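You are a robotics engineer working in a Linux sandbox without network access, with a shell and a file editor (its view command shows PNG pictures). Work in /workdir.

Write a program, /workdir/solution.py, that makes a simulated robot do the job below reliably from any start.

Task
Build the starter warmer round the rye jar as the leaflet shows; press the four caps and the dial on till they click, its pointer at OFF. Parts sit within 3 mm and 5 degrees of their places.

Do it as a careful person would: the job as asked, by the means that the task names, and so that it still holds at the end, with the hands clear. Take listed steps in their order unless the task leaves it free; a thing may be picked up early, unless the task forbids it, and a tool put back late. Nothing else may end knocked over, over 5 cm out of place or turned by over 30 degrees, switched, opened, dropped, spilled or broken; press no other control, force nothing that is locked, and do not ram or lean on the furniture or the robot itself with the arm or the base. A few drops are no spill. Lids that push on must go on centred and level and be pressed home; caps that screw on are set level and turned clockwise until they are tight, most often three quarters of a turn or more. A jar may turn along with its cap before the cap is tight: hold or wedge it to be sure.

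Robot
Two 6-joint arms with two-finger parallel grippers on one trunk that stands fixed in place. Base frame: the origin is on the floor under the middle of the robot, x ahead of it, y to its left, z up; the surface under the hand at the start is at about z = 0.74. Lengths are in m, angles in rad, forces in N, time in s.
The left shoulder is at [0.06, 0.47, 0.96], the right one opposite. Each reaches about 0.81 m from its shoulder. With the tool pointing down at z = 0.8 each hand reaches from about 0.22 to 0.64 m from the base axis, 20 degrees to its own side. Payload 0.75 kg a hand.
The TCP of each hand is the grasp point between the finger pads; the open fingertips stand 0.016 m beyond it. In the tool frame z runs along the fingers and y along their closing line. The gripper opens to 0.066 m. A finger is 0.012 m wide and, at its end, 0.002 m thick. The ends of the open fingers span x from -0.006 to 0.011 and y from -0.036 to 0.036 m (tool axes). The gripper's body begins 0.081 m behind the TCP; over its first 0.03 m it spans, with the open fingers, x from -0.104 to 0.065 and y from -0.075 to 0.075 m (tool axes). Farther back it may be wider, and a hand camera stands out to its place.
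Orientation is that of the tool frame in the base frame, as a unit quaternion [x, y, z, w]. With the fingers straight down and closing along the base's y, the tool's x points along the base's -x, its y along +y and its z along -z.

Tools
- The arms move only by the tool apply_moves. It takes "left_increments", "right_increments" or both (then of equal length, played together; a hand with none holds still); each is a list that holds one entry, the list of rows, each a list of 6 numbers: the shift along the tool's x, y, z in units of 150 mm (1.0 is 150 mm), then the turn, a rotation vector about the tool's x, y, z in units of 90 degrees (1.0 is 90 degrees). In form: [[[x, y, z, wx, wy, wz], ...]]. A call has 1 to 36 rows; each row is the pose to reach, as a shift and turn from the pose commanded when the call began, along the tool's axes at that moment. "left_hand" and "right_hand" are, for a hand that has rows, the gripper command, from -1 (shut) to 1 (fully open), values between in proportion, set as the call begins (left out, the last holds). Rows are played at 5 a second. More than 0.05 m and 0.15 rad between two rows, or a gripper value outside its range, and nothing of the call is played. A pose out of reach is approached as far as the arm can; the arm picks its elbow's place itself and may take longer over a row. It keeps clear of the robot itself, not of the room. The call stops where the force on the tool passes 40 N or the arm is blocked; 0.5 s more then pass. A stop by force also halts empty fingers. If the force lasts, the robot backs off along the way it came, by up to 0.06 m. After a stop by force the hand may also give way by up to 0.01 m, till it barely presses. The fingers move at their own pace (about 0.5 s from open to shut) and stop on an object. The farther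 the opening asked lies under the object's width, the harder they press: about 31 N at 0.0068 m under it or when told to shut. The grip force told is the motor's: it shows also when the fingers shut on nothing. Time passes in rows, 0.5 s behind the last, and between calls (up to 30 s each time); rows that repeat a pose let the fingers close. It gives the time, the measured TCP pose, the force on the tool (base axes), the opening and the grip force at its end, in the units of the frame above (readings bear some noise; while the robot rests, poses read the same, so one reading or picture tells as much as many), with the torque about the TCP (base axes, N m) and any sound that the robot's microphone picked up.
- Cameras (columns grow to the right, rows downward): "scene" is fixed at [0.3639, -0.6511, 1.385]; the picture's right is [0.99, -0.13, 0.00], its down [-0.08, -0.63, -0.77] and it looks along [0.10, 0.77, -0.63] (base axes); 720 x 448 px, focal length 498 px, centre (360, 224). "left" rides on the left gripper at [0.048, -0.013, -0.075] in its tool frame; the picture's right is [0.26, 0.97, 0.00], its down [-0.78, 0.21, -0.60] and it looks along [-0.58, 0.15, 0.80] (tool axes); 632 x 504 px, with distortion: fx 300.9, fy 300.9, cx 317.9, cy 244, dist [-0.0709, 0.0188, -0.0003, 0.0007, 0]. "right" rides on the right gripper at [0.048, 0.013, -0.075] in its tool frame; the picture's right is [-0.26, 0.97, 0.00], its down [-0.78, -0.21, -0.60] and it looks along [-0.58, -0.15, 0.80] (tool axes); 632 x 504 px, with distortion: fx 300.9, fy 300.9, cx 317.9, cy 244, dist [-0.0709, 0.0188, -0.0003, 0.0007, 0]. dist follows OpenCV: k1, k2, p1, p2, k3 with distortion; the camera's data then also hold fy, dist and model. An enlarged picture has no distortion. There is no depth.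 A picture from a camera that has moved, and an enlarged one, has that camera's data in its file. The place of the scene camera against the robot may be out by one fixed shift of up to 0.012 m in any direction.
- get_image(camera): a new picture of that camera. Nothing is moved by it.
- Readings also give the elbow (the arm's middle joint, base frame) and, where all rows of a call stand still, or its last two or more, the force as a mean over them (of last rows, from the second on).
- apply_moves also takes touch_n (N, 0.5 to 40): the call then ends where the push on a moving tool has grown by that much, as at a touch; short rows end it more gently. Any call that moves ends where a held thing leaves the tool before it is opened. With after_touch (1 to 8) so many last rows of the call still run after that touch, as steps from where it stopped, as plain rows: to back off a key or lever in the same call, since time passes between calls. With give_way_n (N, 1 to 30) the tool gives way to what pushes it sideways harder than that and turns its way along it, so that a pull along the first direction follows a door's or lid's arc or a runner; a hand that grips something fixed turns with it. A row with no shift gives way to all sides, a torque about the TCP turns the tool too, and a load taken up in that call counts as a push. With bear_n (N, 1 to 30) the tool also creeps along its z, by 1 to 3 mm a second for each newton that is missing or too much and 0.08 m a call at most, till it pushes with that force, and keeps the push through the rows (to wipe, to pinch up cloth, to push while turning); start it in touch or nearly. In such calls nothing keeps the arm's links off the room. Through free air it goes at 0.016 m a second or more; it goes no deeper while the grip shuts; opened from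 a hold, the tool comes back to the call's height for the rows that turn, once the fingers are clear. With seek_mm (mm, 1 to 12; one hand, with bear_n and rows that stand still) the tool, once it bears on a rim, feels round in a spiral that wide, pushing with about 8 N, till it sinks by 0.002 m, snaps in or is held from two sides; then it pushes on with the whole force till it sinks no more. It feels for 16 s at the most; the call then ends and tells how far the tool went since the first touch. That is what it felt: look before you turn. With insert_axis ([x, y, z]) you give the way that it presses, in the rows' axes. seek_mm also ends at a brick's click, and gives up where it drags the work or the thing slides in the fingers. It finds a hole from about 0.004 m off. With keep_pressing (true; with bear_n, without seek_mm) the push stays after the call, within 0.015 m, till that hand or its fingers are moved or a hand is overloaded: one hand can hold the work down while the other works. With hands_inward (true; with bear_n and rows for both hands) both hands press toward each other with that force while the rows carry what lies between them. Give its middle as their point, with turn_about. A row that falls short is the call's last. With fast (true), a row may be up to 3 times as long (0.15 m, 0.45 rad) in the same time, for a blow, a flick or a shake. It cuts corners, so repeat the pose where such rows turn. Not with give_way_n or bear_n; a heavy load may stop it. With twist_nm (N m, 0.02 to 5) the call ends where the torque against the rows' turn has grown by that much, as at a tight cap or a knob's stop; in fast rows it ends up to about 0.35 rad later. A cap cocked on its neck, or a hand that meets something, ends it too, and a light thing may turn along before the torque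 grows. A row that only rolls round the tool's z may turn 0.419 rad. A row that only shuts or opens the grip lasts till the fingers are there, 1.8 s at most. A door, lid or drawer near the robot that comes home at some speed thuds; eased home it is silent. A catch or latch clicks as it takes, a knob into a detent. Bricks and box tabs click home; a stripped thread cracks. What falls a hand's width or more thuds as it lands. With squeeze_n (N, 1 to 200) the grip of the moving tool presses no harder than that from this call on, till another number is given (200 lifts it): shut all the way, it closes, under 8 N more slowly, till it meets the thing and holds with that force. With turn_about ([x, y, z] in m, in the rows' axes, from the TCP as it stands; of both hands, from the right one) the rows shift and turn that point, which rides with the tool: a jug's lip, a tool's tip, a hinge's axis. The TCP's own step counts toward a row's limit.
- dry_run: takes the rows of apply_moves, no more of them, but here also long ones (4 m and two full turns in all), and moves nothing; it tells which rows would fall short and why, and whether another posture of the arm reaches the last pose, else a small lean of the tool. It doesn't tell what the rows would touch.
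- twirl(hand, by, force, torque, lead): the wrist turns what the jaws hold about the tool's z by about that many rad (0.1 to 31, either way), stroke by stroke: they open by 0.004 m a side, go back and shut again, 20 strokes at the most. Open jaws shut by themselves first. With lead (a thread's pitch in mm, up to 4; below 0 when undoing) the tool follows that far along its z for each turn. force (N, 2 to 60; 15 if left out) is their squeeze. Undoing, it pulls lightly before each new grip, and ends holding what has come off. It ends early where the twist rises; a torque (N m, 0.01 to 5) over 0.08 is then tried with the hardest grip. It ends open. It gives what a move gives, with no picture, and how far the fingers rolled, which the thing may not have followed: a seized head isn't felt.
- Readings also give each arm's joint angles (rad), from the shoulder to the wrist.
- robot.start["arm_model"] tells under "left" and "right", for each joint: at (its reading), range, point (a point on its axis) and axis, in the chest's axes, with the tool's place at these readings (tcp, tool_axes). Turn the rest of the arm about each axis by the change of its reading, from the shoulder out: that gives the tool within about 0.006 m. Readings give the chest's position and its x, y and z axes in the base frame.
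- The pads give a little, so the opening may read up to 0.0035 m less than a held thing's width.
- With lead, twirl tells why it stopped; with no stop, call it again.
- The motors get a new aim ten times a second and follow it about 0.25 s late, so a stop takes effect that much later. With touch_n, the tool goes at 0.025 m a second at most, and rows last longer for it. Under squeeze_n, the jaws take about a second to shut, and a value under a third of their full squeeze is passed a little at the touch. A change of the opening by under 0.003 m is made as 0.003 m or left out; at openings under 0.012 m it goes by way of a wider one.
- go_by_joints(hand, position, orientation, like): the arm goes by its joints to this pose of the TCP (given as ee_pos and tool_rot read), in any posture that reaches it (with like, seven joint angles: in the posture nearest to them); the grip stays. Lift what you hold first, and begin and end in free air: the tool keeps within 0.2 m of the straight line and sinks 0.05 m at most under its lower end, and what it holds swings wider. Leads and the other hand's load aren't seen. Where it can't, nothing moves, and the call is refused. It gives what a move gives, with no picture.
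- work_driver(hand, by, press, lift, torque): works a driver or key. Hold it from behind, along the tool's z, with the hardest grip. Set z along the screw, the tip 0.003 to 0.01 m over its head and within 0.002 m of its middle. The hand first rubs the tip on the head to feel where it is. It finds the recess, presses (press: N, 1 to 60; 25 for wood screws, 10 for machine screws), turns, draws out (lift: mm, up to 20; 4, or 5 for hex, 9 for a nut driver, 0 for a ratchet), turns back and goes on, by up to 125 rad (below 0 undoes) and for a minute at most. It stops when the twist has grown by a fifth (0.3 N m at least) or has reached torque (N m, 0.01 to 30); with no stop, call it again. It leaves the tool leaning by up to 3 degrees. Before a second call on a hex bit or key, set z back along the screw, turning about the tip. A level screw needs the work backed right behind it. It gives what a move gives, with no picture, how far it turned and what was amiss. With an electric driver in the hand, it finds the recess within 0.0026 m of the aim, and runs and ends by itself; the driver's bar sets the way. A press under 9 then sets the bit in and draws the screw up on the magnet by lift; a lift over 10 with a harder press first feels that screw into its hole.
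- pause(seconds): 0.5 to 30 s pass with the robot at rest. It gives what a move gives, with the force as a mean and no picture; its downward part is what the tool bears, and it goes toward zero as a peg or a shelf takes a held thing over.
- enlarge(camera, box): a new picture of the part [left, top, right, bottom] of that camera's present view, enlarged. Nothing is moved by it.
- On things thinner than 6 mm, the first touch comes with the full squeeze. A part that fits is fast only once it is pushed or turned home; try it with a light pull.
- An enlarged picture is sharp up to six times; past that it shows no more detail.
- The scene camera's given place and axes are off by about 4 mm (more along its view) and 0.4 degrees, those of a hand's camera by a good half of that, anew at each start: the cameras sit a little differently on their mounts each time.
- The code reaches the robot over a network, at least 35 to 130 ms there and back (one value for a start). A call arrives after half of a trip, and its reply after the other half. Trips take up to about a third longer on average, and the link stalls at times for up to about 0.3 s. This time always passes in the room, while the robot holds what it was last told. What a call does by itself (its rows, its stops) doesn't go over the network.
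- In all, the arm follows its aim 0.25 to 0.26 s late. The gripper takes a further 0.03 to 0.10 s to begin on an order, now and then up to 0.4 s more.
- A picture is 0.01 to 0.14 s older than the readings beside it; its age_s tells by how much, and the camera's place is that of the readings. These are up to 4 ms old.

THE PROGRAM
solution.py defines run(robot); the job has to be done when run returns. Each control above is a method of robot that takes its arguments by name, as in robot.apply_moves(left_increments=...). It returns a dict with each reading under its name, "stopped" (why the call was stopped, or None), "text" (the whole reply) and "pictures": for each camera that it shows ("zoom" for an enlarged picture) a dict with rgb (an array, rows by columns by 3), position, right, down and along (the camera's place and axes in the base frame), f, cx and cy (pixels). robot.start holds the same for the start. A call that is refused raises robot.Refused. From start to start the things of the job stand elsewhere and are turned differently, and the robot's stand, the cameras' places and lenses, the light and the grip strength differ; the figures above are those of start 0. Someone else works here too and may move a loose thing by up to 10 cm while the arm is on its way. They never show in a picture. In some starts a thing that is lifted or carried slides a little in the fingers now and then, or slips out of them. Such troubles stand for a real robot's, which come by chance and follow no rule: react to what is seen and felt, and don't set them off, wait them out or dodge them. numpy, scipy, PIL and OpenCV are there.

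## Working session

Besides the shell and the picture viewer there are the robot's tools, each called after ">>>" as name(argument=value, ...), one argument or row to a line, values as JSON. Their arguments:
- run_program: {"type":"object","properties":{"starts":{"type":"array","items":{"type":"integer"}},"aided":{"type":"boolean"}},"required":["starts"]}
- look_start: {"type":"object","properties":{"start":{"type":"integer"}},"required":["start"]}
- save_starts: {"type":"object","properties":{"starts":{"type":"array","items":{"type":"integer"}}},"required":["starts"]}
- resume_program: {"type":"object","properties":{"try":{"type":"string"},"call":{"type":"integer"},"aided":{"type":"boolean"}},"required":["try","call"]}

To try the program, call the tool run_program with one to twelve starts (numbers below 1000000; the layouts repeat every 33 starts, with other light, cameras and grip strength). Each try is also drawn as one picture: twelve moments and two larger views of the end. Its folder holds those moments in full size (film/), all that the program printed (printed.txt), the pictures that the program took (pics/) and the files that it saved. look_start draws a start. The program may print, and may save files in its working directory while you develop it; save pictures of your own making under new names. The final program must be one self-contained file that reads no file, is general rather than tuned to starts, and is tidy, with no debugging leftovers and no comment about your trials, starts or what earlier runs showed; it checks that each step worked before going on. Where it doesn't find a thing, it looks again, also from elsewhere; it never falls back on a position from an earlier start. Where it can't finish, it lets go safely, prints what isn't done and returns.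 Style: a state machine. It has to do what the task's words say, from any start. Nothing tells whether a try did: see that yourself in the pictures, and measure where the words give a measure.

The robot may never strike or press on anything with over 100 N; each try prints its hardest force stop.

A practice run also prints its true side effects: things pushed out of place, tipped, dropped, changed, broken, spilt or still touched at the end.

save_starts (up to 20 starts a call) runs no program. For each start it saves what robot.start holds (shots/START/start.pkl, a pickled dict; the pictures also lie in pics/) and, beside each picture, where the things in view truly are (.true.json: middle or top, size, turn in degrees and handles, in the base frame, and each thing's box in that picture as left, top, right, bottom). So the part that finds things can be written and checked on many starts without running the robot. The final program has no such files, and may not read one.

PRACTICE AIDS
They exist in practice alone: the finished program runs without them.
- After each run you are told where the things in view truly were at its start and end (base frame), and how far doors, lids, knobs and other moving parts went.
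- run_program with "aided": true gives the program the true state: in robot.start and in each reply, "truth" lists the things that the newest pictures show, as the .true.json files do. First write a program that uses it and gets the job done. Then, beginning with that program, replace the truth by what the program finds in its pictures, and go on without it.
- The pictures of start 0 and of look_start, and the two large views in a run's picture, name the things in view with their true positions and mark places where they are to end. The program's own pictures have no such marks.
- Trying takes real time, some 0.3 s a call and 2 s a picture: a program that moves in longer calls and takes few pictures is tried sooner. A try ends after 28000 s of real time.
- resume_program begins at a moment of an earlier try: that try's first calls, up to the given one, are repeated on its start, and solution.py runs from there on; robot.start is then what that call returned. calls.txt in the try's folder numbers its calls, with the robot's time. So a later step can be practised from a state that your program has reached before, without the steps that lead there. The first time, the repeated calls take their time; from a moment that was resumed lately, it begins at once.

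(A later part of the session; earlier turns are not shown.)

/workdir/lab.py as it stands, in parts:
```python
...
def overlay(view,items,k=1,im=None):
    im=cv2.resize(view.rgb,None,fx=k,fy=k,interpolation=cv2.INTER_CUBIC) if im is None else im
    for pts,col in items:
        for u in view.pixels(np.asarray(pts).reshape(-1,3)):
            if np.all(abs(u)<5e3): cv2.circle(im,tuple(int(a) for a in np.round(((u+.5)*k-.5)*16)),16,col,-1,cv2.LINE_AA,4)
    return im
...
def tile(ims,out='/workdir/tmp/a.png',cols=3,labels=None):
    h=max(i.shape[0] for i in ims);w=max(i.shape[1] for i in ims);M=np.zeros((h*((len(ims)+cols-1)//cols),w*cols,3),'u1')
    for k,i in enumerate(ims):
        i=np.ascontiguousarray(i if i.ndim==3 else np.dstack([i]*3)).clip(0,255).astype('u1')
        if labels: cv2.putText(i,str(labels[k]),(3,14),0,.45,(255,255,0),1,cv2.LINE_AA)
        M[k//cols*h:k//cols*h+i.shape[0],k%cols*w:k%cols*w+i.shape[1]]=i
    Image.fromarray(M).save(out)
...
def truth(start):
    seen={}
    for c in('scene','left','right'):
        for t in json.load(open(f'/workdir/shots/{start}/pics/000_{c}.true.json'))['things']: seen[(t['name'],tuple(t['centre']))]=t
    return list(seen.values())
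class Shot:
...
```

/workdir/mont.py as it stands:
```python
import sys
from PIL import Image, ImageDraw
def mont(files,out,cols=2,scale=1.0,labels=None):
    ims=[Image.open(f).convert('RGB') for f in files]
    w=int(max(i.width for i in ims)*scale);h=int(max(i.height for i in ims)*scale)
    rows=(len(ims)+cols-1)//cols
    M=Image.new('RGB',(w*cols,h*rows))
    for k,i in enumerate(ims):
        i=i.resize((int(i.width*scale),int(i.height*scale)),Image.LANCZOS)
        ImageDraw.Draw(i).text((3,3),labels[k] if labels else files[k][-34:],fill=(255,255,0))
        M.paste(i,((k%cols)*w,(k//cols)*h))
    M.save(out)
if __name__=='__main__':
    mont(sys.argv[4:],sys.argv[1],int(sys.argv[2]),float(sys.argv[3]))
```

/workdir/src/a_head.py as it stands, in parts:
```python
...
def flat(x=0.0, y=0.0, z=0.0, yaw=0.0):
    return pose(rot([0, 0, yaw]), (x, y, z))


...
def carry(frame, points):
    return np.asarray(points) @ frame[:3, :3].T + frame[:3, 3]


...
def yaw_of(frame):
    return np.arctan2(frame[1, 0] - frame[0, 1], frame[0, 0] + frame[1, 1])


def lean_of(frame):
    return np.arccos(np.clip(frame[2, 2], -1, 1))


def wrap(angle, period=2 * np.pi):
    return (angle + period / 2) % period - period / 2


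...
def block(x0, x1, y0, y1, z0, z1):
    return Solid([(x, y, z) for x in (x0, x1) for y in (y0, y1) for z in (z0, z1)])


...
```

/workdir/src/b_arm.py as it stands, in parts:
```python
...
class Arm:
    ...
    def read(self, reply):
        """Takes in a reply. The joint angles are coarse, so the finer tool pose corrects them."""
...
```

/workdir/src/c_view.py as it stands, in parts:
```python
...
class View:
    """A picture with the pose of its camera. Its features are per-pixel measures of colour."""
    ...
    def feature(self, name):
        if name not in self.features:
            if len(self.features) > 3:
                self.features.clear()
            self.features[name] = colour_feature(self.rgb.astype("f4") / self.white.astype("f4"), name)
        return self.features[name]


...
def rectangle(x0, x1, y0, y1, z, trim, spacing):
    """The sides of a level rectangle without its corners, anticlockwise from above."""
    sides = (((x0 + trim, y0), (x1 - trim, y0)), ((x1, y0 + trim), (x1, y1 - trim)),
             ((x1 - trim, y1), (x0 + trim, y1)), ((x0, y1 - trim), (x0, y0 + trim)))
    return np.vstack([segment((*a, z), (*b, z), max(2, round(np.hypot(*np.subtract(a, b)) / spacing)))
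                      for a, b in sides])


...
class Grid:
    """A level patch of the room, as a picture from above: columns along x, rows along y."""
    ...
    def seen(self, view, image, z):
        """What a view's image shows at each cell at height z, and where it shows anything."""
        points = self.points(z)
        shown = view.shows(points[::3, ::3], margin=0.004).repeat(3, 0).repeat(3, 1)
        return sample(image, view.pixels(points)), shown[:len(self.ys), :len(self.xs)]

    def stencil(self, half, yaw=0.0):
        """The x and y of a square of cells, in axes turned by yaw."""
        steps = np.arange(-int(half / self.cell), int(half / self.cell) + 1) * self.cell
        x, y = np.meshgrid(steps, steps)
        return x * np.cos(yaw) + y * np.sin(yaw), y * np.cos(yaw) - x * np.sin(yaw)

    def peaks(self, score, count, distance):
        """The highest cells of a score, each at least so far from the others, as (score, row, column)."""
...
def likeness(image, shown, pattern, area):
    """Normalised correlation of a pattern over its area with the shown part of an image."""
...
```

```bash
cd /workdir && cat exp/vis0.py exp/cal4.py exp/e2.py exp/lib0.py; ls shots/0 shots/0/pics; cat shots/0/pics/000_scene.true.json | head -c 3000
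```

```text
import numpy as np, cv2
from scipy.spatial.transform import Rotation as Rot
def rot(w): return Rot.from_rotvec(w).as_matrix()
def se3(R=np.eye(3),t=(0,0,0)):
    T=np.eye(4);T[:3,:3]=R;T[:3,3]=t;return T
def inv(T): return se3(T[:3,:3].T,-T[:3,:3].T@T[:3,3])
def twist(x): return se3(rot(x[3:6]),x[:3])
def untwist(T): return np.r_[T[:3,3],Rot.from_matrix(T[:3,:3]).as_rotvec()]
def app(T,P): return P@T[:3,:3].T+T[:3,3]
def flat(x,y,z,yaw=0): return se3(rot([0,0,yaw]),(x,y,z))
class View:
    def __init__(s,pic):
        s.rgb=pic['rgb'].astype('f4'); s.f=pic['f']; s.c=np.array([pic['cx'],pic['cy']]); s.dist=pic.get('dist')
        s.T=se3(Rot.from_matrix(np.stack([pic['right'],pic['down'],pic['along']],1)).as_matrix(),pic['position'])
        s.gray=s.rgb.mean(2); s.h,s.w=s.gray.shape
    def px(s,Q):
        z=np.maximum(Q[...,2],1e-3);x=Q[...,0]/z;y=Q[...,1]/z
        if s.dist is not None:
            k1,k2,p1,p2,k3=s.dist; r=np.minimum(x*x+y*y,4); g=1+r*(k1+r*(k2+r*k3))
            x,y=x*g+2*p1*x*y+p2*(r+2*x*x),y*g+p1*(r+2*y*y)+2*p2*x*y
        return np.stack([x,y],-1)*s.f+s.c
def sample(img,uv):
    return cv2.remap(img,uv[...,0].astype('f4'),uv[...,1].astype('f4'),cv2.INTER_LINEAR,borderMode=cv2.BORDER_REPLICATE)
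def edges(img,uv,n,sign,reach):
    s=np.arange(-reach-2,reach+2.01,0.5); t=np.stack([-n[:,1],n[:,0]],1)
    pr=sum(sample(img,uv[:,None]+s[None,:,None]*n[:,None]+k*t[:,None]) for k in(-1,0,1))/3
    g=(pr[:,4:]-pr[:,:-4]+pr[:,3:-1]-pr[:,1:-3])/3; s=s[2:-2]
    g=np.where(sign[:,None]==0,abs(g),g*sign[:,None])
    pk=(g[:,1:-1]>=g[:,:-2])&(g[:,1:-1]>g[:,2:])
    sc=np.where(pk,g[:,1:-1],0)*np.exp(-0.5*(s[1:-1]/reach)**2)
    i=sc.argmax(1)+1;r=np.arange(len(uv));a,b,c=g[r,i-1],g[r,i],g[r,i+1]
    d=np.clip(0.5*(a-c)/np.minimum(a-2*b+c,-1e-6),-1,1)
    return s[i]+0.5*d, np.where(sc.max(1)>0,b,0)
def seg(a,b,n):
    a=np.array(a,float);b=np.array(b,float);k=(np.arange(n)+.5)/n
    return np.c_[a+k[:,None]*(b-a),np.tile((b-a)/np.linalg.norm(b-a),(n,1))]
def box(cx,cy,hx,hy,z,n,trim,m=None):
    m=m or n
    return np.vstack([seg([cx-hx+trim,cy-hy,z],[cx+hx-trim,cy-hy,z],n),seg([cx+hx,cy-hy+trim,z],[cx+hx,cy+hy-trim,z],m),seg([cx+hx-trim,cy+hy,z],[cx-hx+trim,cy+hy,z],n),seg([cx-hx,cy+hy-trim,z],[cx-hx,cy-hy+trim,z],m)])
def sg(E,s): return np.c_[E,np.full(len(E),s)]
G0=np.array([.068,.068,.125,.050,.0095,.0625,.0665,.120])
def base_model(g=G0):
    hx,top,bot,s,hs,px,p0,p1=g
    return np.vstack([sg(box(0,(top-bot)/2,hx,(top+bot)/2,0,16,.01,22),1)]+[sg(box(a*s,b*s,hs,hs,0,5,.002),-1) for a in(-1,1) for b in(-1,1)]+[sg(box(0,-(p0+p1)/2,px,(p1-p0)/2,0,12,.003,6),-1)])
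def geom(v,T,E):
    Q=app(T,E[:,:3]);uv=v.px(Q);t=v.px(Q+1e-4*E[:,3:6]@T[:3,:3].T)-uv;t/=np.linalg.norm(t,axis=1)[:,None]+1e-12
    return uv,np.stack([t[:,1],-t[:,0]],1)
def fit_base(v,T,E,reaches=(10,6,3,2,1.5),img=None):
    img=v.rgb[...,2] if img is None else img
    dark=cv2.dilate((v.gray<45).astype('u1'),np.ones((5,5),'u1')); dark=cv2.morphologyEx(dark,cv2.MORPH_OPEN,np.ones((25,25),'u1')).astype('f4')
    for reach in reaches:
        uv,n=geom(v,T,E); d,g=edges(img,uv,n,E[:,6],reach); tg=uv+d[:,None]*n
        ok=(g>2)&(uv[:,0]>3)&(uv[:,1]>3)&(uv[:,0]<v.w-4)&(uv[:,1]<v.h-4)&(sample(dark,tg[None])[0]==0)
        if ok.sum()<20: return T,0,9,None
        for it in range(4):
            res=lambda x:((v.px(app(T@twist(x),E[ok,:3]))-tg[ok])*n[ok]).sum(1)
            r=res(np.zeros(6));J=np.stack([(res(e*1e-5)-r)/1e-5 for e in np.eye(6)],1)
            w=1/(1+(r/(reach*0.25))**2)
            T=T@twist(-np.linalg.solve(J.T@(J*w[:,None])+np.eye(6),J.T@(w*r)))
    good=abs(r)<0.6
    return T,good.sum()/len(E),np.sqrt(np.mean(r[good]**2)),(np.where(ok)[0],tg[ok],n[ok])
def template(res):
    im=np.full((int(.26/res),int(.26/res)),.35,'f4');mk=np.zeros_like(im)
    def bx(i,x0,y0,x1,y1,c): cv2.rectangle(i,(int(round((x0+.13)/res)),int(round((y0+.13+.0285)/res))),(int(round((x1+.13)/res)),int(round((y1+.13+.0285)/res))),c,-1)
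    bx(im,-.068,-.125,.068,.068,1);bx(im,-.0625,-.12,.0625,-.0665,.8)
    for a in(-.05,.05):
        for b in(-.05,.05):bx(im,a-.009,b-.009,a+.009,b+.009,.2)
    return im
def coarse(v,T,res=.002,half=.2):
    xs=np.arange(-half,half,res);X,Y=np.meshgrid(xs,xs-.0285)
    im=sample(v.rgb[...,2],v.px(app(T,np.stack([X,Y,0*X],-1))))
    t=template(res);best=(-1,)
    for a in range(-12,13,3):
        M=cv2.getRotationMatrix2D((t.shape[1]/2,t.shape[0]/2),-a,1);tt=cv2.warpAffine(t,M,t.shape[::-1],borderMode=cv2.BORDER_REPLICATE)[8:-8,20:-20]
        c=cv2.matchTemplate(im,tt,cv2.TM_CCOEFF_NORMED);_,m,_,l=cv2.minMaxLoc(c)
        if m>best[0]:best=(m,a,xs[0]+(l[0]+tt.shape[1]/2)*res,xs[0]+(l[1]+tt.shape[0]/2)*res)
    m,a,x,y=best
    return T@flat(x,y-.0285,0,np.radians(a))@flat(0,.0285,0),m
def draw(v,T,E,im=None,col=(255,0,0),k=1):
    im=cv2.resize(v.rgb.astype('u1'),None,fx=k,fy=k,interpolation=cv2.INTER_CUBIC) if im is None else im
    for u in v.px(app(T,E[:,:3])):
        if np.all(abs(u)<1e4): cv2.circle(im,tuple(np.round(((u+.5)*k-.5)*16).astype(int)),16,col,-1,cv2.LINE_AA,4)
    return im
src=open('/workdir/exp/cal3.py').read().split('D={}')[0];exec(src)
D=pickle.load(open('/workdir/tmp/cal3.pkl','rb'))
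def grav(h,q):
    T,P,A=fk(h,q,True)
    pts=[(P[1]+P[2])/2,(P[2]+P[3])/2,(P[3]+T[:3,3])/2];m=[.8,.75,.85];first=[1,2,4]
    tau=np.zeros(6)
    for p,mm,f in zip(pts,m,first):
        for j in range(6):
            if j<=f or (f==2 and j==3): tau[j]+=A[j]@np.cross(p-P[j],[0,0,-9.81*mm])
    return tau
def run(key,parts):
    h=key[1];d=D[key]
    if key==('004_start0','left'): d=d
    sizes=dict(off=6,mount=6,base=4,flex=6,back=6,root=6,scale=6,tool=0,len=3,sin=12)
    pri=dict(off=[.05]*6,mount=[.003]*3+[.005]*3,base=[.001,.001,.002,.01],flex=[.02]*6,back=[.01]*6,root=[.005]*3+[.02]*3,scale=[.03]*6,sin=[.02]*12)
    sig=np.concatenate([pri[p] for p in parts])
    def un(x):
        o={};i=0
        for p in sizes:o[p]=np.zeros(sizes[p])
        for p in parts:o[p]=x[i:i+sizes[p]];i+=sizes[p]
        return o
    for e in d:e['g']=grav(h,e['q']);e['L']=np.linalg.cholesky(np.linalg.inv(np.linalg.inv(e['H'])*.3**2+np.diag([.0002]*3+[.0005]*3)**2)).T
    def errs(x):
        o=un(x);R=[]
        for e in d:
            q=e['q']+o['off']+o['flex']*e['g']+o['back']*np.tanh(e['tau']*np.array([2,2,2,20,20,50]))+o['scale']*e['q']+o['sin'][:6]*np.sin(e['q'])+o['sin'][6:]*np.cos(e['q'])
            S=se3(t=(.06,.47*(1 if h=='left' else -1),.91))
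            C=S@twist(o['root'])@inv(S)@fk(h,q)@mount(h)@twist(o['mount']);B=e['B']@flat(*o['base'])
            R.append(untwist(inv(e['T'])@inv(C)@B))
        return np.array(R)
    f=lambda x:np.r_[np.concatenate([e['L']@r for e,r in zip(d,errs(x))]),x/sig]
    s=least_squares(f,np.zeros(len(sig)),loss='soft_l1',x_scale=sig)
    R=errs(s.x);print(key,parts,'cost %.0f'%s.cost,'mad',np.median(abs(R),0)*1.48*[1e3,1e3,1e3,57,57,57])
    sd=np.sqrt(np.diag(np.linalg.inv(s.jac.T@s.jac)))
    return un(s.x),un(sd),R
if __name__=='__main__':
  for key in D:
    for parts in(['off','mount','base'],['off','mount','base','flex'],['off','mount','base','flex','back'],['off','mount','base','flex','back','root'],['off','mount','base','flex','back','scale']):
        o,sd,R=run(key,parts)
        if len(parts)>=5:
            for p in parts:print('     ',p,o[p]*1e3,'+-',sd[p]*1e3)
def run(robot):
    s=R0(robot)
    b=[t for t in robot.start['truth'] if t['name']=='warmer base'][0]
    c=np.array(b['centre']); c[2]=0.772
    Rb=Rot.from_euler('z',b['yaw'],degrees=True).as_matrix()
    corners=np.array([[x,y,0] for x in(-.068,.068) for y in(-.0965,.0965)])@Rb.T+c
    rng=np.random.default_rng(1)
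    s.move('right',[0.3,-0.40,1.05],down(0))
    for h,sg,n in (('left',1,36),('right',-1,14)):
        cp=np.array([0.048,-0.013*sg,-0.075]); cR=np.array([[0.26*sg,0.97,0],[-0.78,0.21*sg,-0.6],[-0.58,0.15*sg,0.8]]).T
        k=0; yaw0=0
        while k<n:
            p=np.array([rng.uniform(.25,.56),sg*rng.uniform(-.1,.40),rng.uniform(.93,1.06)])
            yaw=rng.uniform(-150,110)*sg
            R=down(yaw,rng.normal()*10,rng.normal()*7)
            if np.linalg.norm(p[:2]-[0.06,0.47*sg])>0.64 or np.linalg.norm(p[:2]-[0.06,0.47*sg])<0.25 or abs(yaw-yaw0)>150: continue
            Q=(corners-(p+R@cp))@(R@cR); u=Q[:,:2]/Q[:,2:]*301+[318,244]
            if (u[:,1]<-10).any() or (u[:,1]>260).any() or (abs(u[:,0]-318)>200).any(): continue
            yaw0=yaw
            s.move(h,p,R,hold=4)
            s.call('pause',seconds=0.5)
            s.call('get_image',camera=h,tag='cal')
            if k%6==0:
                for d in ([0.03,0.02,0.02],[-0.03,-0.02,-0.02]):
                    s.move(h,p+d,R@Rot.from_rotvec(np.array(d)*4).as_matrix())
                    s.move(h,p,R,hold=4); s.call('pause',seconds=0.5)
                    s.call('get_image',camera=h,tag='cal')
            k+=1
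        s.move(h,[0.3,0.40*sg,1.05],down(0))
    s.save()
import numpy as np, pickle, time
from scipy.spatial.transform import Rotation as Rot
def down(yaw, pitch=0., roll=0.):
    return Rot.from_euler('z',yaw,degrees=True).as_matrix()@np.diag([-1.,1,-1])@Rot.from_euler('yx',[pitch,roll],degrees=True).as_matrix()
class R0:
    def __init__(s,robot):
        s.r=robot; s.last=robot.start; s.log=[]
        s.cmd={h:s.pose(h) for h in('left','right')}
    def pose(s,h):
        return np.array(s.last[h+'_ee_pos']),Rot.from_quat(s.last[h+'_tool_rot']).as_matrix()
    def call(s,name,tag='',**k):
        t=time.time()
        r=getattr(s.r,name)(**k)
        if 'left_ee_pos' in r: s.last=r
        rr={a:b for a,b in r.items() if a!='pictures'}
        rr['pics']={c:{a:b for a,b in p.items() if a!='rgb'} for c,p in r.get('pictures',{}).items()}
        s.log.append(dict(name=name,tag=tag,args=k,r=rr,cmd=dict(s.cmd),state={a:b for a,b in s.last.items() if a not in('pictures','truth','arm_model')},dt=time.time()-t))
        return r
    def move(s,h,p,R,grip=None,step=0.04,hold=0,**k):
        p0,R0_=s.cmd[h]
        d=R0_.T@(np.array(p)-p0); w=Rot.from_matrix(R0_.T@R).as_rotvec()
        n=int(max(1,np.ceil(np.linalg.norm(d)/step),np.ceil(np.linalg.norm(w)/0.14)))
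        rows=[list(np.r_[d*i/n/0.15,w*i/n/(np.pi/2)]) for i in range(1,n+1)]
        rows+=[rows[-1]]*hold
        a={h+'_increments':[rows]}
        if grip is not None:a[h+'_hand']=grip
        s.cmd[h]=(np.array(p,float),R)
        r=s.call('apply_moves',**a,**k)
        q,Q=s.pose(h)
        print(h,'t',r['time_s'],'cmd',np.round(p,4),'err mm',np.round((q-p)*1e3,1),'rot',np.round(Rot.from_matrix(Q@R.T).as_rotvec(degrees=True),2),'F',r[h+'_wrist_force'],'open',r[h+'_opening'],r['stopped'])
        return r
    def save(s):
        pickle.dump(s.log,open('log.pkl','wb'))
shots/0:
pics
start.pkl

shots/0/pics:
000_left.json
000_left.png
000_left.true.json
000_right.json
000_right.png
000_right.true.json
000_scene.json
000_scene.png
000_scene.true.json
{"time_s": 0.0, "things": [{"name": "warmer base", "centre": [0.378, 0.064, 0.762], "size": [0.136, 0.193, 0.044], "yaw": 93.0, "tilt": 0, "foot_top_z": [0.74, 0.784], "box": [266, 208, 376, 279]}, {"name": "heat plate", "centre": [0.338, 0.223, 0.746], "size": [0.058, 0.058, 0.012], "yaw": -98.0, "tilt": 0, "foot_top_z": [0.74, 0.752], "box": [282, 188, 310, 208]}, {"name": "rye starter jar", "centre": [0.548, -0.014, 0.778], "size": [0.054, 0.054, 0.076], "yaw": 30.0, "tilt": 0, "foot_top_z": [0.74, 0.816], "box": [401, 228, 434, 278]}, {"name": "corner post", "centre": [0.446, 0.35, 0.813], "size": [0.016, 0.016, 0.134], "yaw": -90.0, "tilt": 0, "foot_top_z": [0.746, 0.88], "box": [335, 110, 344, 158]}, {"name": "warmer pane", "centre": [0.432, 0.239, 0.794], "size": [0.091, 0.003, 0.096], "yaw": -94.0, "tilt": 0, "foot_top_z": [0.746, 0.842], "box": [337, 142, 340, 197]}, {"name": "corner post", "centre": [0.496, 0.35, 0.813], "size": [0.016, 0.016, 0.134], "yaw": -90.0, "tilt": 0, "foot_top_z": [0.746, 0.88], "box": [358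, 109, 366, 157]}, {"name": "warmer pane", "centre": [0.477, 0.236, 0.794], "size": [0.091, 0.003, 0.096], "yaw": -94.0, "tilt": 0, "foot_top_z": [0.746, 0.842], "box": [358, 141, 362, 196]}, {"name": "corner post", "centre": [0.546, 0.35, 0.813], "size": [0.016, 0.016, 0.134], "yaw": -90.0, "tilt": 0, "foot_top_z": [0.746, 0.88], "box": [379, 107, 388, 155]}, {"name": "warmer pane", "centre": [0.522, 0.233, 0.794], "size": [0.091, 0.003, 0.096], "yaw": -94.0, "tilt": 0, "foot_top_z": [0.746, 0.842], "box": [378, 140, 384, 195]}, {"name": "corner post", "centre": [0.596, 0.35, 0.813], "size": [0.016, 0.016, 0.134], "yaw": -90.0, "tilt": 0, "foot_top_z": [0.746, 0.88], "box": [400, 106, 410, 154]}, {"name": "warmer pane", "centre": [0.567, 0.23, 0.794], "size": [0.091, 0.003, 0.096], "yaw": -94.0, "tilt": 0, "foot_top_z": [0.746, 0.842], "box": [398, 140, 406, 195]}, {"name": "top frame", "centre": [0.449, -0.206, 0.744], "size": [0.122, 0.122, 0.008], "yaw": 148.0, "tilt": 0, "foot_top_z": [0.74, 0.748], "box": [324, 319, 429, 412]}, {"name": "warmer lid", "centre": [0.606, -0.122, 0.755], "size": [0.086, 0.086, 0.03], "yaw": 71.0, "tilt": 0, "foot_top_z": [0.74, 0.77], "box": [436, 286, 491, 332]}, {"name": "post cap", "centre": [0.293, -0.072, 0.746], "size": [0.018, 0.018, 0.013], "yaw": -91.0, "tilt": 0, "foot_top_z": [0.74, 0.753], "box": [268, 298, 279, 310]}, {"name": "post cap", "centre": [0.334, -0.049, 0.746], "size": [0.018, 0.018, 0.013], "yaw": -169.0, "tilt": 0, "foot_top_z": [0.74, 0.753], "box": [292, 285, 303, 298]}, {"name": "post cap", "centre": [0.333, -0.093, 0.746], "size": [0.018, 0.018, 0.013], "yaw": -34.0, "tilt": 0, "foot_top_z": [0.74, 0.753], "box": [292, 305, 304, 318]}]}
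```

View /workdir/start0/pics/000_scene.png

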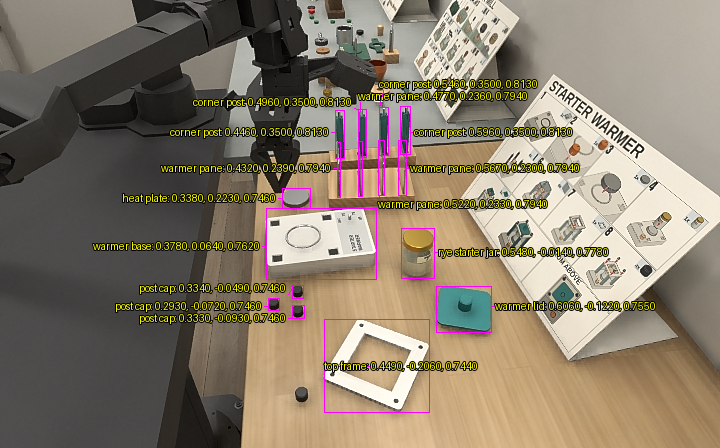

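View /workdir/shots/0/pics/000_left.png

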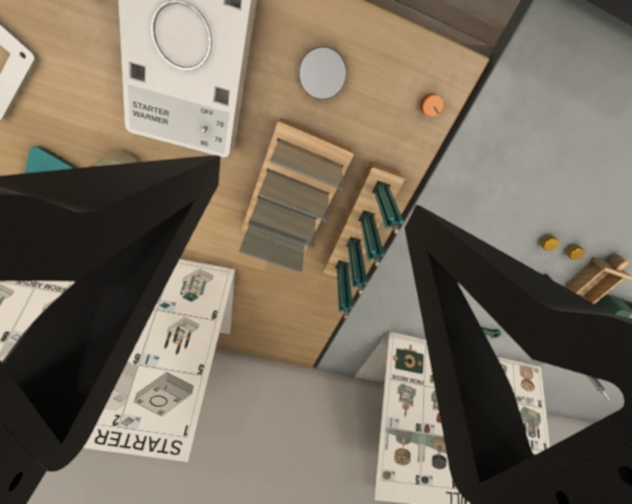

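```bash
cd /workdir && ls runs/002_start0/pics runs/003_start0/pics | head -80; cat exp/e1.py; cat runs/003_start0/calls.txt | head -40
```

```text
runs/002_start0/pics:
000_left.json
000_left.png
000_right.json
000_right.png
000_scene.json
000_scene.png
001_zoom.json
001_zoom.png
002_zoom.json
002_zoom.png
003_zoom.json
003_zoom.png
004_zoom.json
004_zoom.png
005_zoom.json
005_zoom.png
006_zoom.json
006_zoom.png
007_zoom.json
007_zoom.png
008_zoom.json
008_zoom.png
009_zoom.json
009_zoom.png
010_zoom.json
010_zoom.png

runs/003_start0/pics:
000_left.json
000_left.png
000_right.json
000_right.png
000_scene.json
000_scene.png
003_left.json
003_left.png
004_zoom.json
004_zoom.png
007_left.json
007_left.png
008_zoom.json
008_zoom.png
012_left.json
012_left.png
013_zoom.json
013_zoom.png
018_left.json
018_left.png
023_right.json
023_right.png
025_right.json
025_right.png
def run(robot):
    s=R0(robot)
    s.move('right',[0.3,-0.35,1.05],down(0))
    r=s.move('left',[0.38,0.06,0.93],down(0))
    print(r['text']); print(r.keys(), r['pictures'].keys())
    r=s.call('get_image',camera='left'); print(r['text'],r.keys())
    r=s.call('enlarge',camera='left',box=[160,0,476,252]); print(r['text'],r.keys())
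    s.move('left',[0.46,0.10,0.84],down(0))
    s.call('get_image',camera='left')
    s.call('enlarge',camera='left',box=[200,60,436,248])
    s.move('left',[0.46,0.10,0.95],down(0))
    s.move('left',[0.45,0.35,0.95],down(0))
    s.move('left',[0.446,0.35,0.915],down(0))
    s.call('get_image',camera='left')
    s.call('enlarge',camera='left',box=[200,60,436,248])
    s.move('left',[0.446,0.35,0.95],down(0))
    s.move('left',[0.29,0.33,0.95],down(0))
    s.move('left',[0.29,0.33,0.80],down(0))
    s.call('get_image',camera='left')
    s.move('left',[0.29,0.33,0.95],down(0))
    s.move('right',[0.40,-0.206,0.95],down(0))
    s.move('right',[0.43,-0.206,0.83],down(0))
    s.call('get_image',camera='right')
    s.move('right',[0.31,-0.08,0.80],down(0))
    s.call('get_image',camera='right')
    s.save()
1 1.8 s apply_moves
2 3.7 s apply_moves
3 3.8 s get_image
4 4.0 s enlarge
5 5.5 s apply_moves
6 5.6 s get_image
7 5.7 s enlarge
8 7.0 s apply_moves
9 9.0 s apply_moves
10 9.8 s apply_moves
11 10.0 s get_image
12 10.1 s enlarge
13 11.1 s apply_moves
14 12.5 s apply_moves
15 14.0 s apply_moves
16 14.1 s get_image
17 15.5 s apply_moves
18 17.4 s apply_moves
19 18.8 s apply_moves
20 18.9 s get_image
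21 20.5 s apply_moves
22 20.6 s get_image
```

```bash
cd /workdir && python3 mont.py tmp/a.png 3 0.85 runs/002_start0/pics/00[1-9]_zoom.png && python3 mont.py tmp/b.png 3 0.9 runs/003_start0/pics/0{04_zoom,07_left,08_zoom,12_left,13_zoom,18_left,23_right,25_right}.png
```

```text
(no output)
```

View /workdir/tmp/a.png

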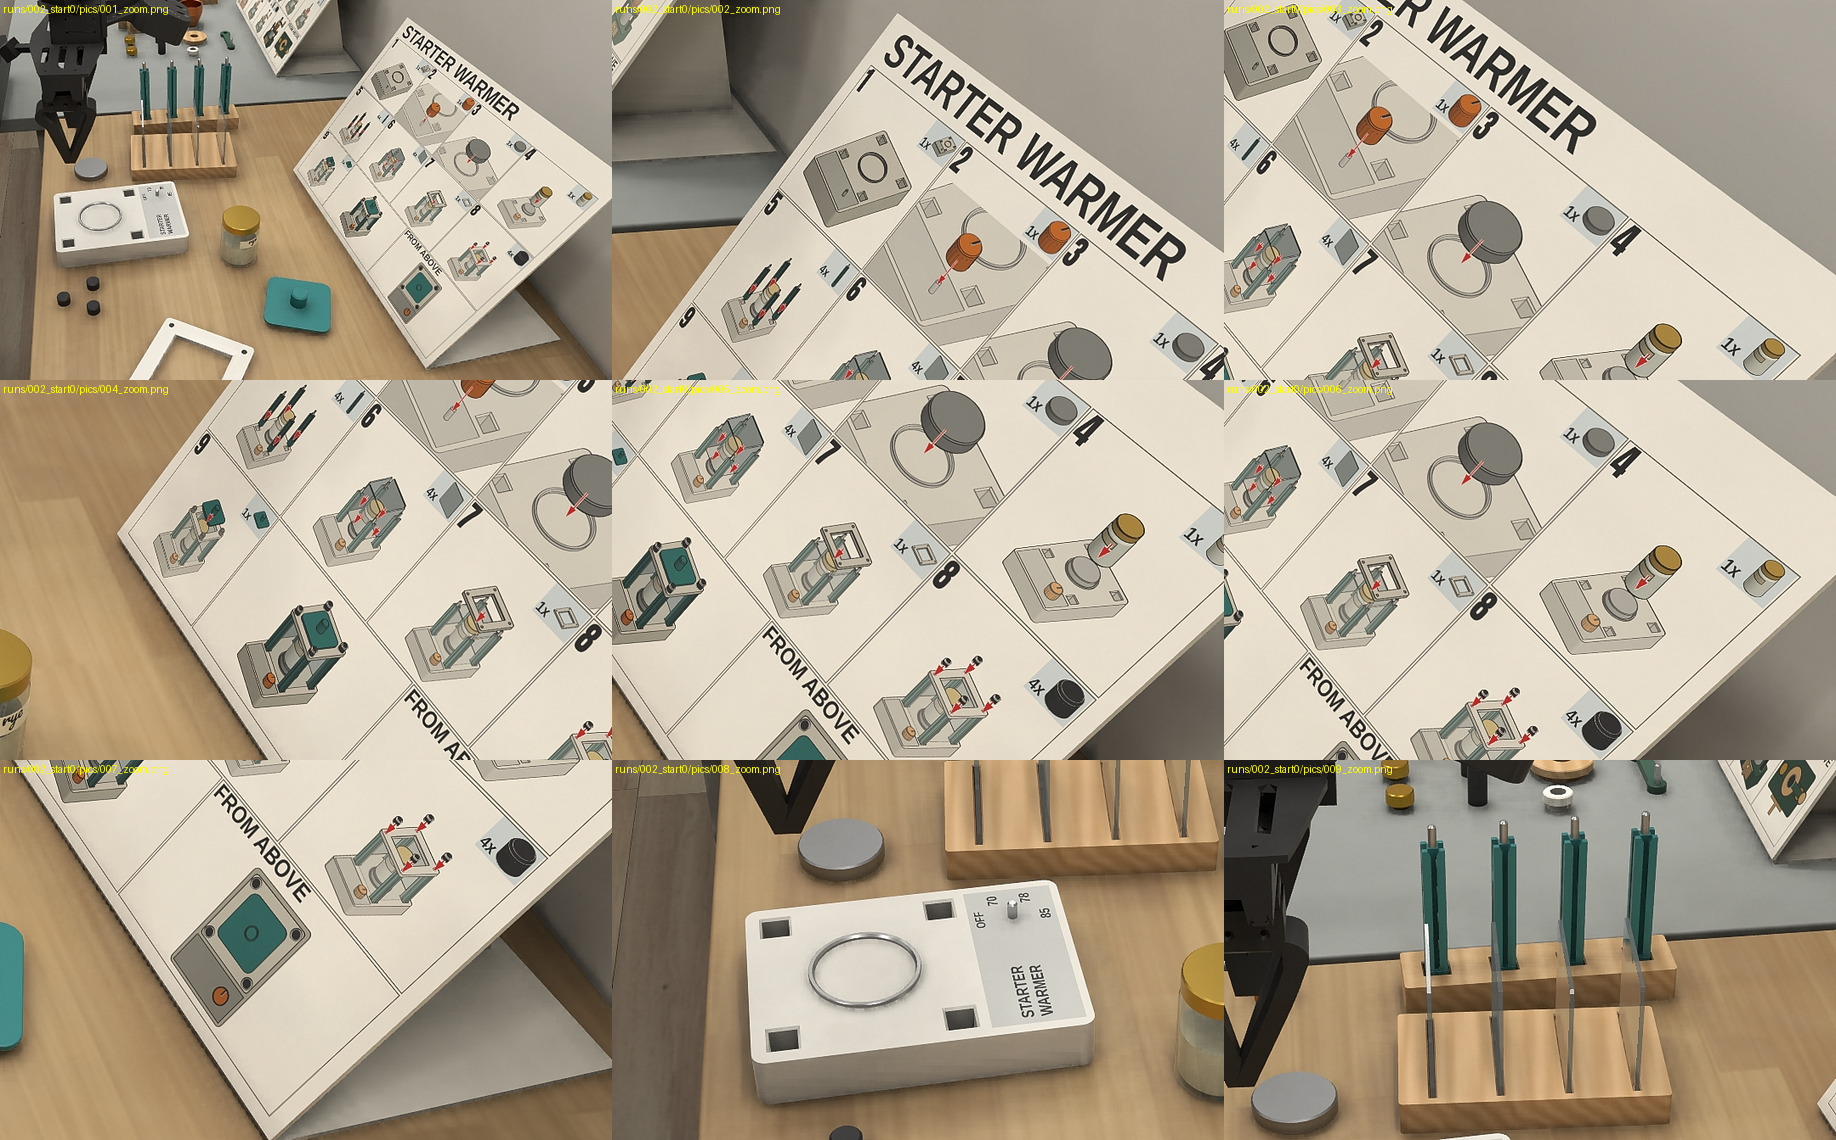

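View /workdir/tmp/b.png

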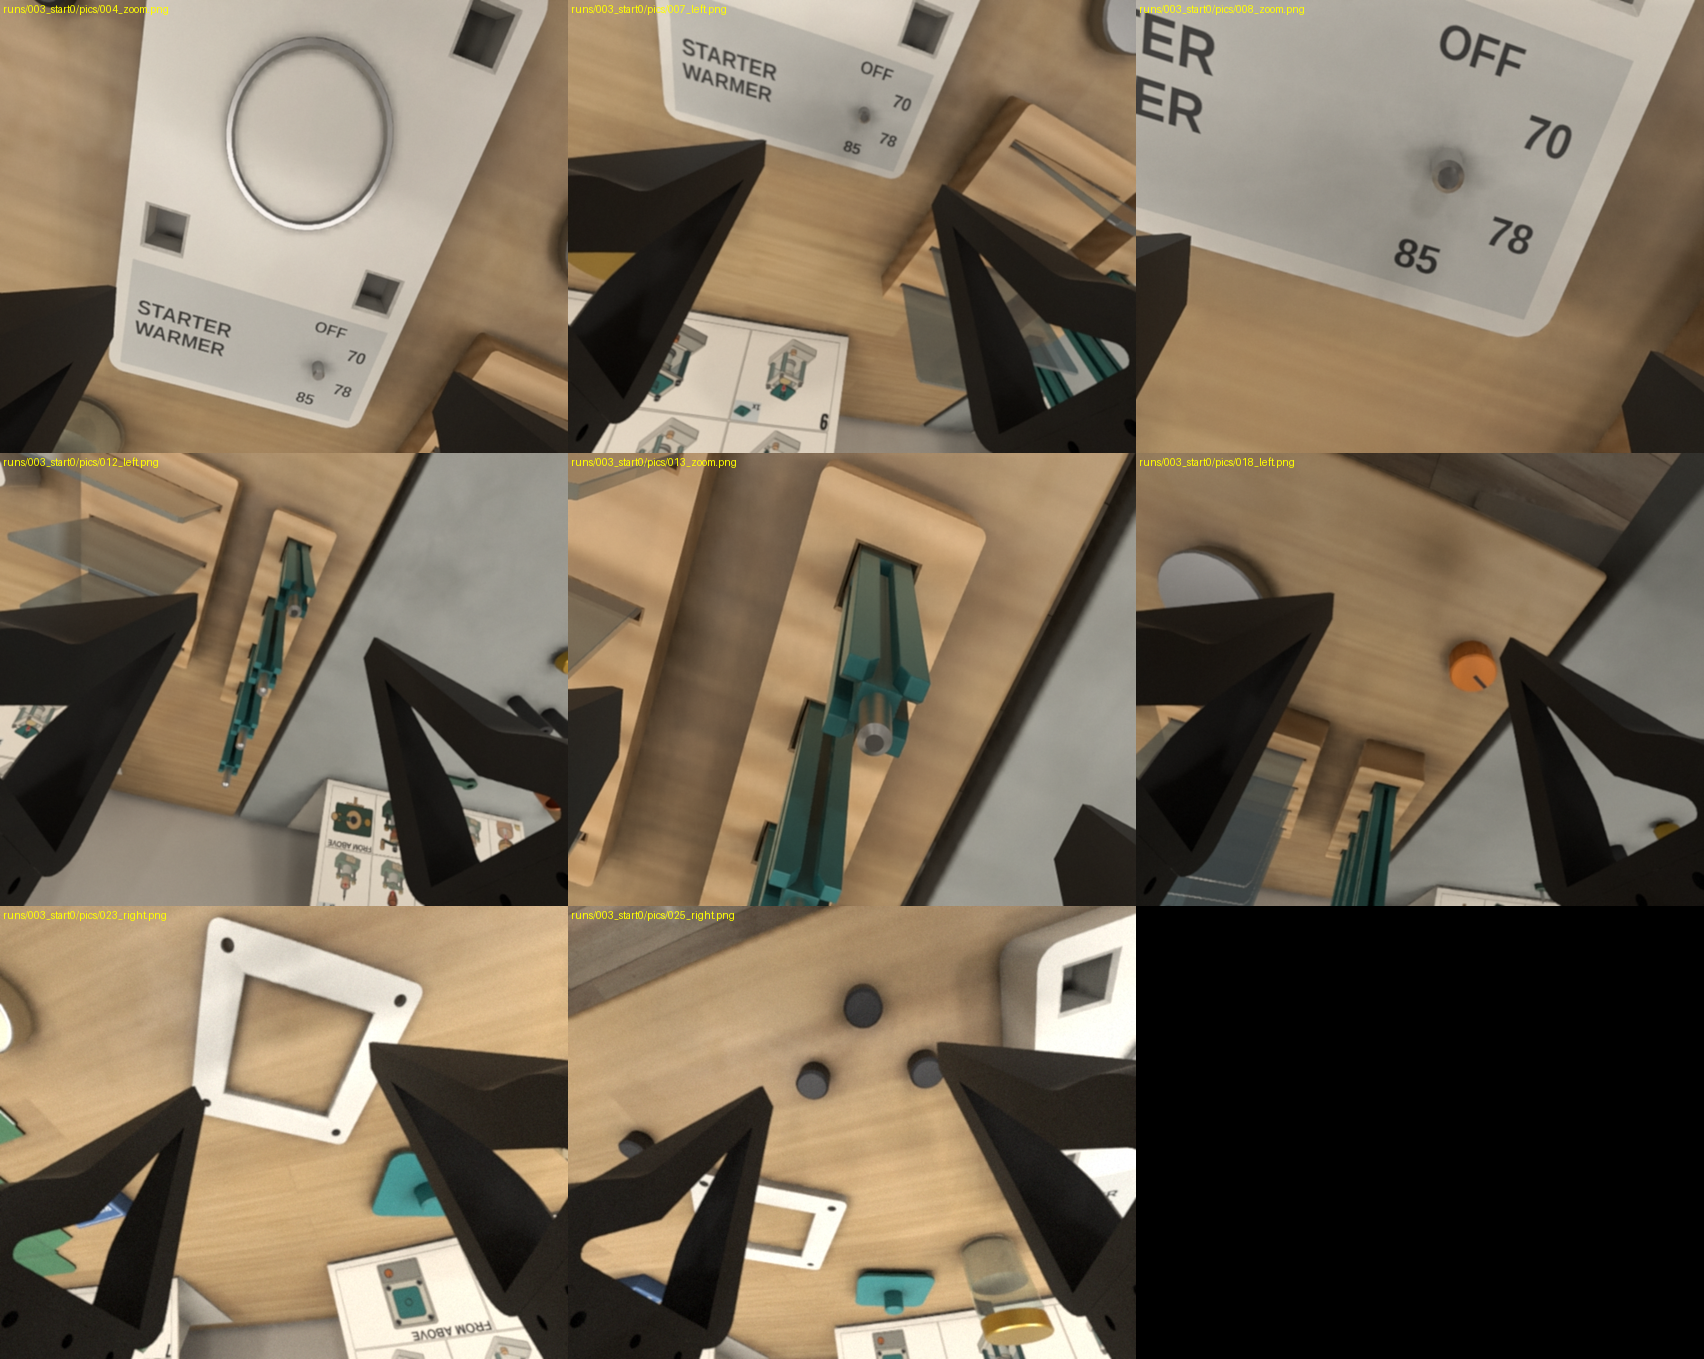

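```bash
cd /workdir && cat > src/d_parts.py <<'EOF'


# ---------------------------------------------------------------- the kit

BASE_TOP = 0.772
CORNERS = 0.05 * np.array([(1, 1), (-1, 1), (-1, -1), (1, -1)])


class Base:
    """Its frame lies in the middle of the ring, on the top face, with the dial's panel toward -y."""
    solid = block(-0.068, 0.068, -0.125, 0.068, TABLE - BASE_TOP, 0)

    @staticmethod
    def outline(eye):
        sockets = [rectangle(x - 0.0095, x + 0.0095, y - 0.0095, y + 0.0095, 0, 0.002, 0.004) for x, y in CORNERS]
        return [("blue", 1, rectangle(-0.068, 0.068, -0.125, 0.068, 0, 0.01, 0.005)),
                ("blue", -1, rectangle(-0.0618, 0.0618, -0.12, -0.0663, 0, 0.003, 0.006)),
                ("blue", -1, np.vstack(sockets))]

    @staticmethod
    def pattern(x, y):
        """How the base looks from above in blue light, and the area that the pattern covers."""
        socket = (abs(abs(x) - 0.05) < 0.0095) & (abs(abs(y) - 0.05) < 0.0095)
        panel = (abs(x) < 0.062) & (abs(y + 0.093) < 0.027)
        beyond = np.maximum(abs(x) - 0.068, abs(y + 0.0285) - 0.0965)
        return (beyond < 0) * (1 - 0.9 * socket - 0.25 * panel), 1.0 * (beyond < 0.015)


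def find_base(view, middle, half):
    """The base as one picture shows it, allowing for a camera whose pose is known only roughly."""
    grid = Grid(middle[0] - half, middle[0] + half, middle[1] - half, middle[1] + half, 0.004)
    image, shown = grid.seen(view, cv2.GaussianBlur(view.feature("blue"), (0, 0), view.focal / 300), BASE_TOP)
    yaws = np.arange(0, 360, 6) * DEG
    scores = np.array([likeness(image, shown, *Base.pattern(*grid.stencil(0.165, yaw))) for yaw in yaws])
    best = None
    for _, row, column in grid.peaks(scores.max(0), 3, 0.03):
        guess = flat(grid.xs[column], grid.ys[row], BASE_TOP, yaws[scores[:, row, column].argmax()])
        found = fit([view], Base.outline, guess, [0.03] * 3 + [0.1] * 3, np.array([10, 7, 4, 2.5, 1.5, 1]) * MM)
        if best is None or found.count > best.count:
            best = found
    return best
EOF
cat > exp/t_base.py <<'EOF'
exec(open('/workdir/lab.py').read())
ims=[];lab=[]
for n in range(20):
    s=Shot(n);b=[t for t in truth(n) if t['name']=='warmer base'][0]
    for h in('left','right'):
        a=Arm(s,h);v=View(s.start['pictures'][h],a);t=time.time()
        f=find_base(v,(.48,.05),.34)
        c=carry(f.frame,[0,-.0285,0])
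        print(n,h,'sup %.2f n %d'%(f.support,f.count),(c-b['centre'])*1e3,'%.1f lean %.1f'%(wrap(yaw_of(f.frame)-b['yaw']*DEG)/DEG,lean_of(f.frame)/DEG),'%.2fs'%(time.time()-t))
        if h=='left':
            ims.append(overlay(v,[(carry(f.frame,np.vstack([r[2] for r in Base.outline(None)])[:,:3]),(255,0,0))])[:300]);lab.append(f'{n} {f.support:.2f} {f.count}')
tile(ims,cols=4,labels=lab)
EOF
python3 exp/t_base.py
```

```text
0 left sup 0.81 n 140 [-5.951 10.401  6.895] -4.5 lean 1.9 1.27s
0 right sup 0.76 n 105 [-9.249  7.285 17.236] 1.6 lean 0.5 1.37s
1 left sup 0.31 n 72 [373.544 188.991   3.883] -178.5 lean 3.1 1.38s
1 right sup 0.88 n 136 [-13.781   2.568  15.079] -3.8 lean 3.0 1.39s
2 left sup 0.00 n 0 [-335.  -303.5   10. ] -175.0 lean 0.0 1.30s
2 right sup 0.50 n 94 [-25.674 -31.144   2.995] 91.4 lean 3.4 1.38s
3 left sup 0.53 n 82 [78.173 -0.813  0.008] 179.6 lean 2.7 1.35s
3 right sup 0.42 n 92 [ 295.638 -142.93    -7.159] 178.2 lean 2.0 1.38s
4 left sup 0.90 n 128 [ -8.531 -14.744  17.41 ] 1.0 lean 2.7 1.19s
4 right sup 0.88 n 170 [10.322 -1.182  9.056] -2.6 lean 0.7 0.94s
5 left sup 0.38 n 85 [-189.399  210.315   16.519] 95.2 lean 2.5 0.99s
5 right sup 0.33 n 78 [-159.861 -227.308    5.833] -85.2 lean 3.6 0.81s
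6 left sup 0.80 n 153 [-4.094  5.17   6.505] -1.6 lean 1.8 0.85s
6 right sup 0.32 n 70 [ 287.958 -142.02    -2.192] -75.6 lean 3.9 0.83s
7 left sup 0.81 n 153 [-11.473   0.965   5.82 ] -1.0 lean 2.1 0.86s
7 right sup 0.44 n 67 [-40.871  -6.612   0.826] -176.5 lean 2.2 0.84s
8 left sup 0.92 n 130 [ -3.685 -12.177  14.977] -2.0 lean 1.2 0.86s
8 right sup 0.38 n 59 [-11.286 -14.469  12.019] 85.1 lean 3.8 0.90s
9 left sup 0.22 n 37 [-67.066 198.025  27.916] 174.8 lean 8.4 0.92s
9 right sup 0.44 n 98 [ 279.276 -158.331   21.776] 177.9 lean 3.2 0.86s
10 left sup 0.79 n 103 [-1.443 -8.808 15.111] -2.9 lean 1.4 0.83s
10 right sup 0.27 n 63 [ 350.17  -160.734   10.578] 175.3 lean 0.7 1.15s
11 left sup 0.87 n 141 [-0.79   3.81   2.816] -4.7 lean 3.0 1.15s
11 right sup 0.25 n 59 [ 315.612 -138.108    3.476] -161.9 lean 2.5 1.14s
12 left sup 0.35 n 83 [326.059 182.983  -2.311] -73.1 lean 3.3 1.14s
12 right sup 0.31 n 73 [ 279.63  -115.353   12.336] -90.2 lean 1.6 1.17s
13 left sup 0.44 n 73 [-29.777  28.389  -2.179] 86.1 lean 1.9 1.19s
13 right sup 0.23 n 44 [ -23.643 -366.368    8.988] -53.0 lean 5.4 1.21s
14 left sup 0.26 n 46 [-39.127 -21.713   1.573] -91.3 lean 1.0 1.20s
14 right sup 0.45 n 83 [304.897 -94.121   9.811] 7.3 lean 1.9 1.19s
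15 left sup 0.84 n 162 [19.465  7.105  7.992] -7.1 lean 6.6 1.21s
15 right sup 0.35 n 60 [ 295.219 -119.558   10.167] 11.3 lean 1.5 1.19s
16 left sup 0.00 n 0 [-335.  -404.5   10. ] 88.0 lean 0.0 1.03s
16 right sup 0.36 n 85 [-161.791 -286.618    1.539] -92.2 lean 2.2 1.08s
17 left sup 0.39 n 92 [316.841 152.118   1.486] -90.4 lean 2.2 1.08s
17 right sup 0.42 n 58 [-24.98   16.905   5.247] -91.9 lean 1.9 1.07s
18 left sup 0.58 n 108 [315.238 140.437  -6.456] -77.3 lean 7.0 1.07s
18 right sup 0.18 n 42 [ 322.206 -235.26    13.646] -71.3 lean 1.2 1.08s
19 left sup 0.65 n 96 [  8.911 -13.139  23.265] 4.3 lean 2.3 1.08s
19 right sup 0.28 n 40 [-37.049  36.543  31.255] 88.0 lean 4.8 1.09s
```

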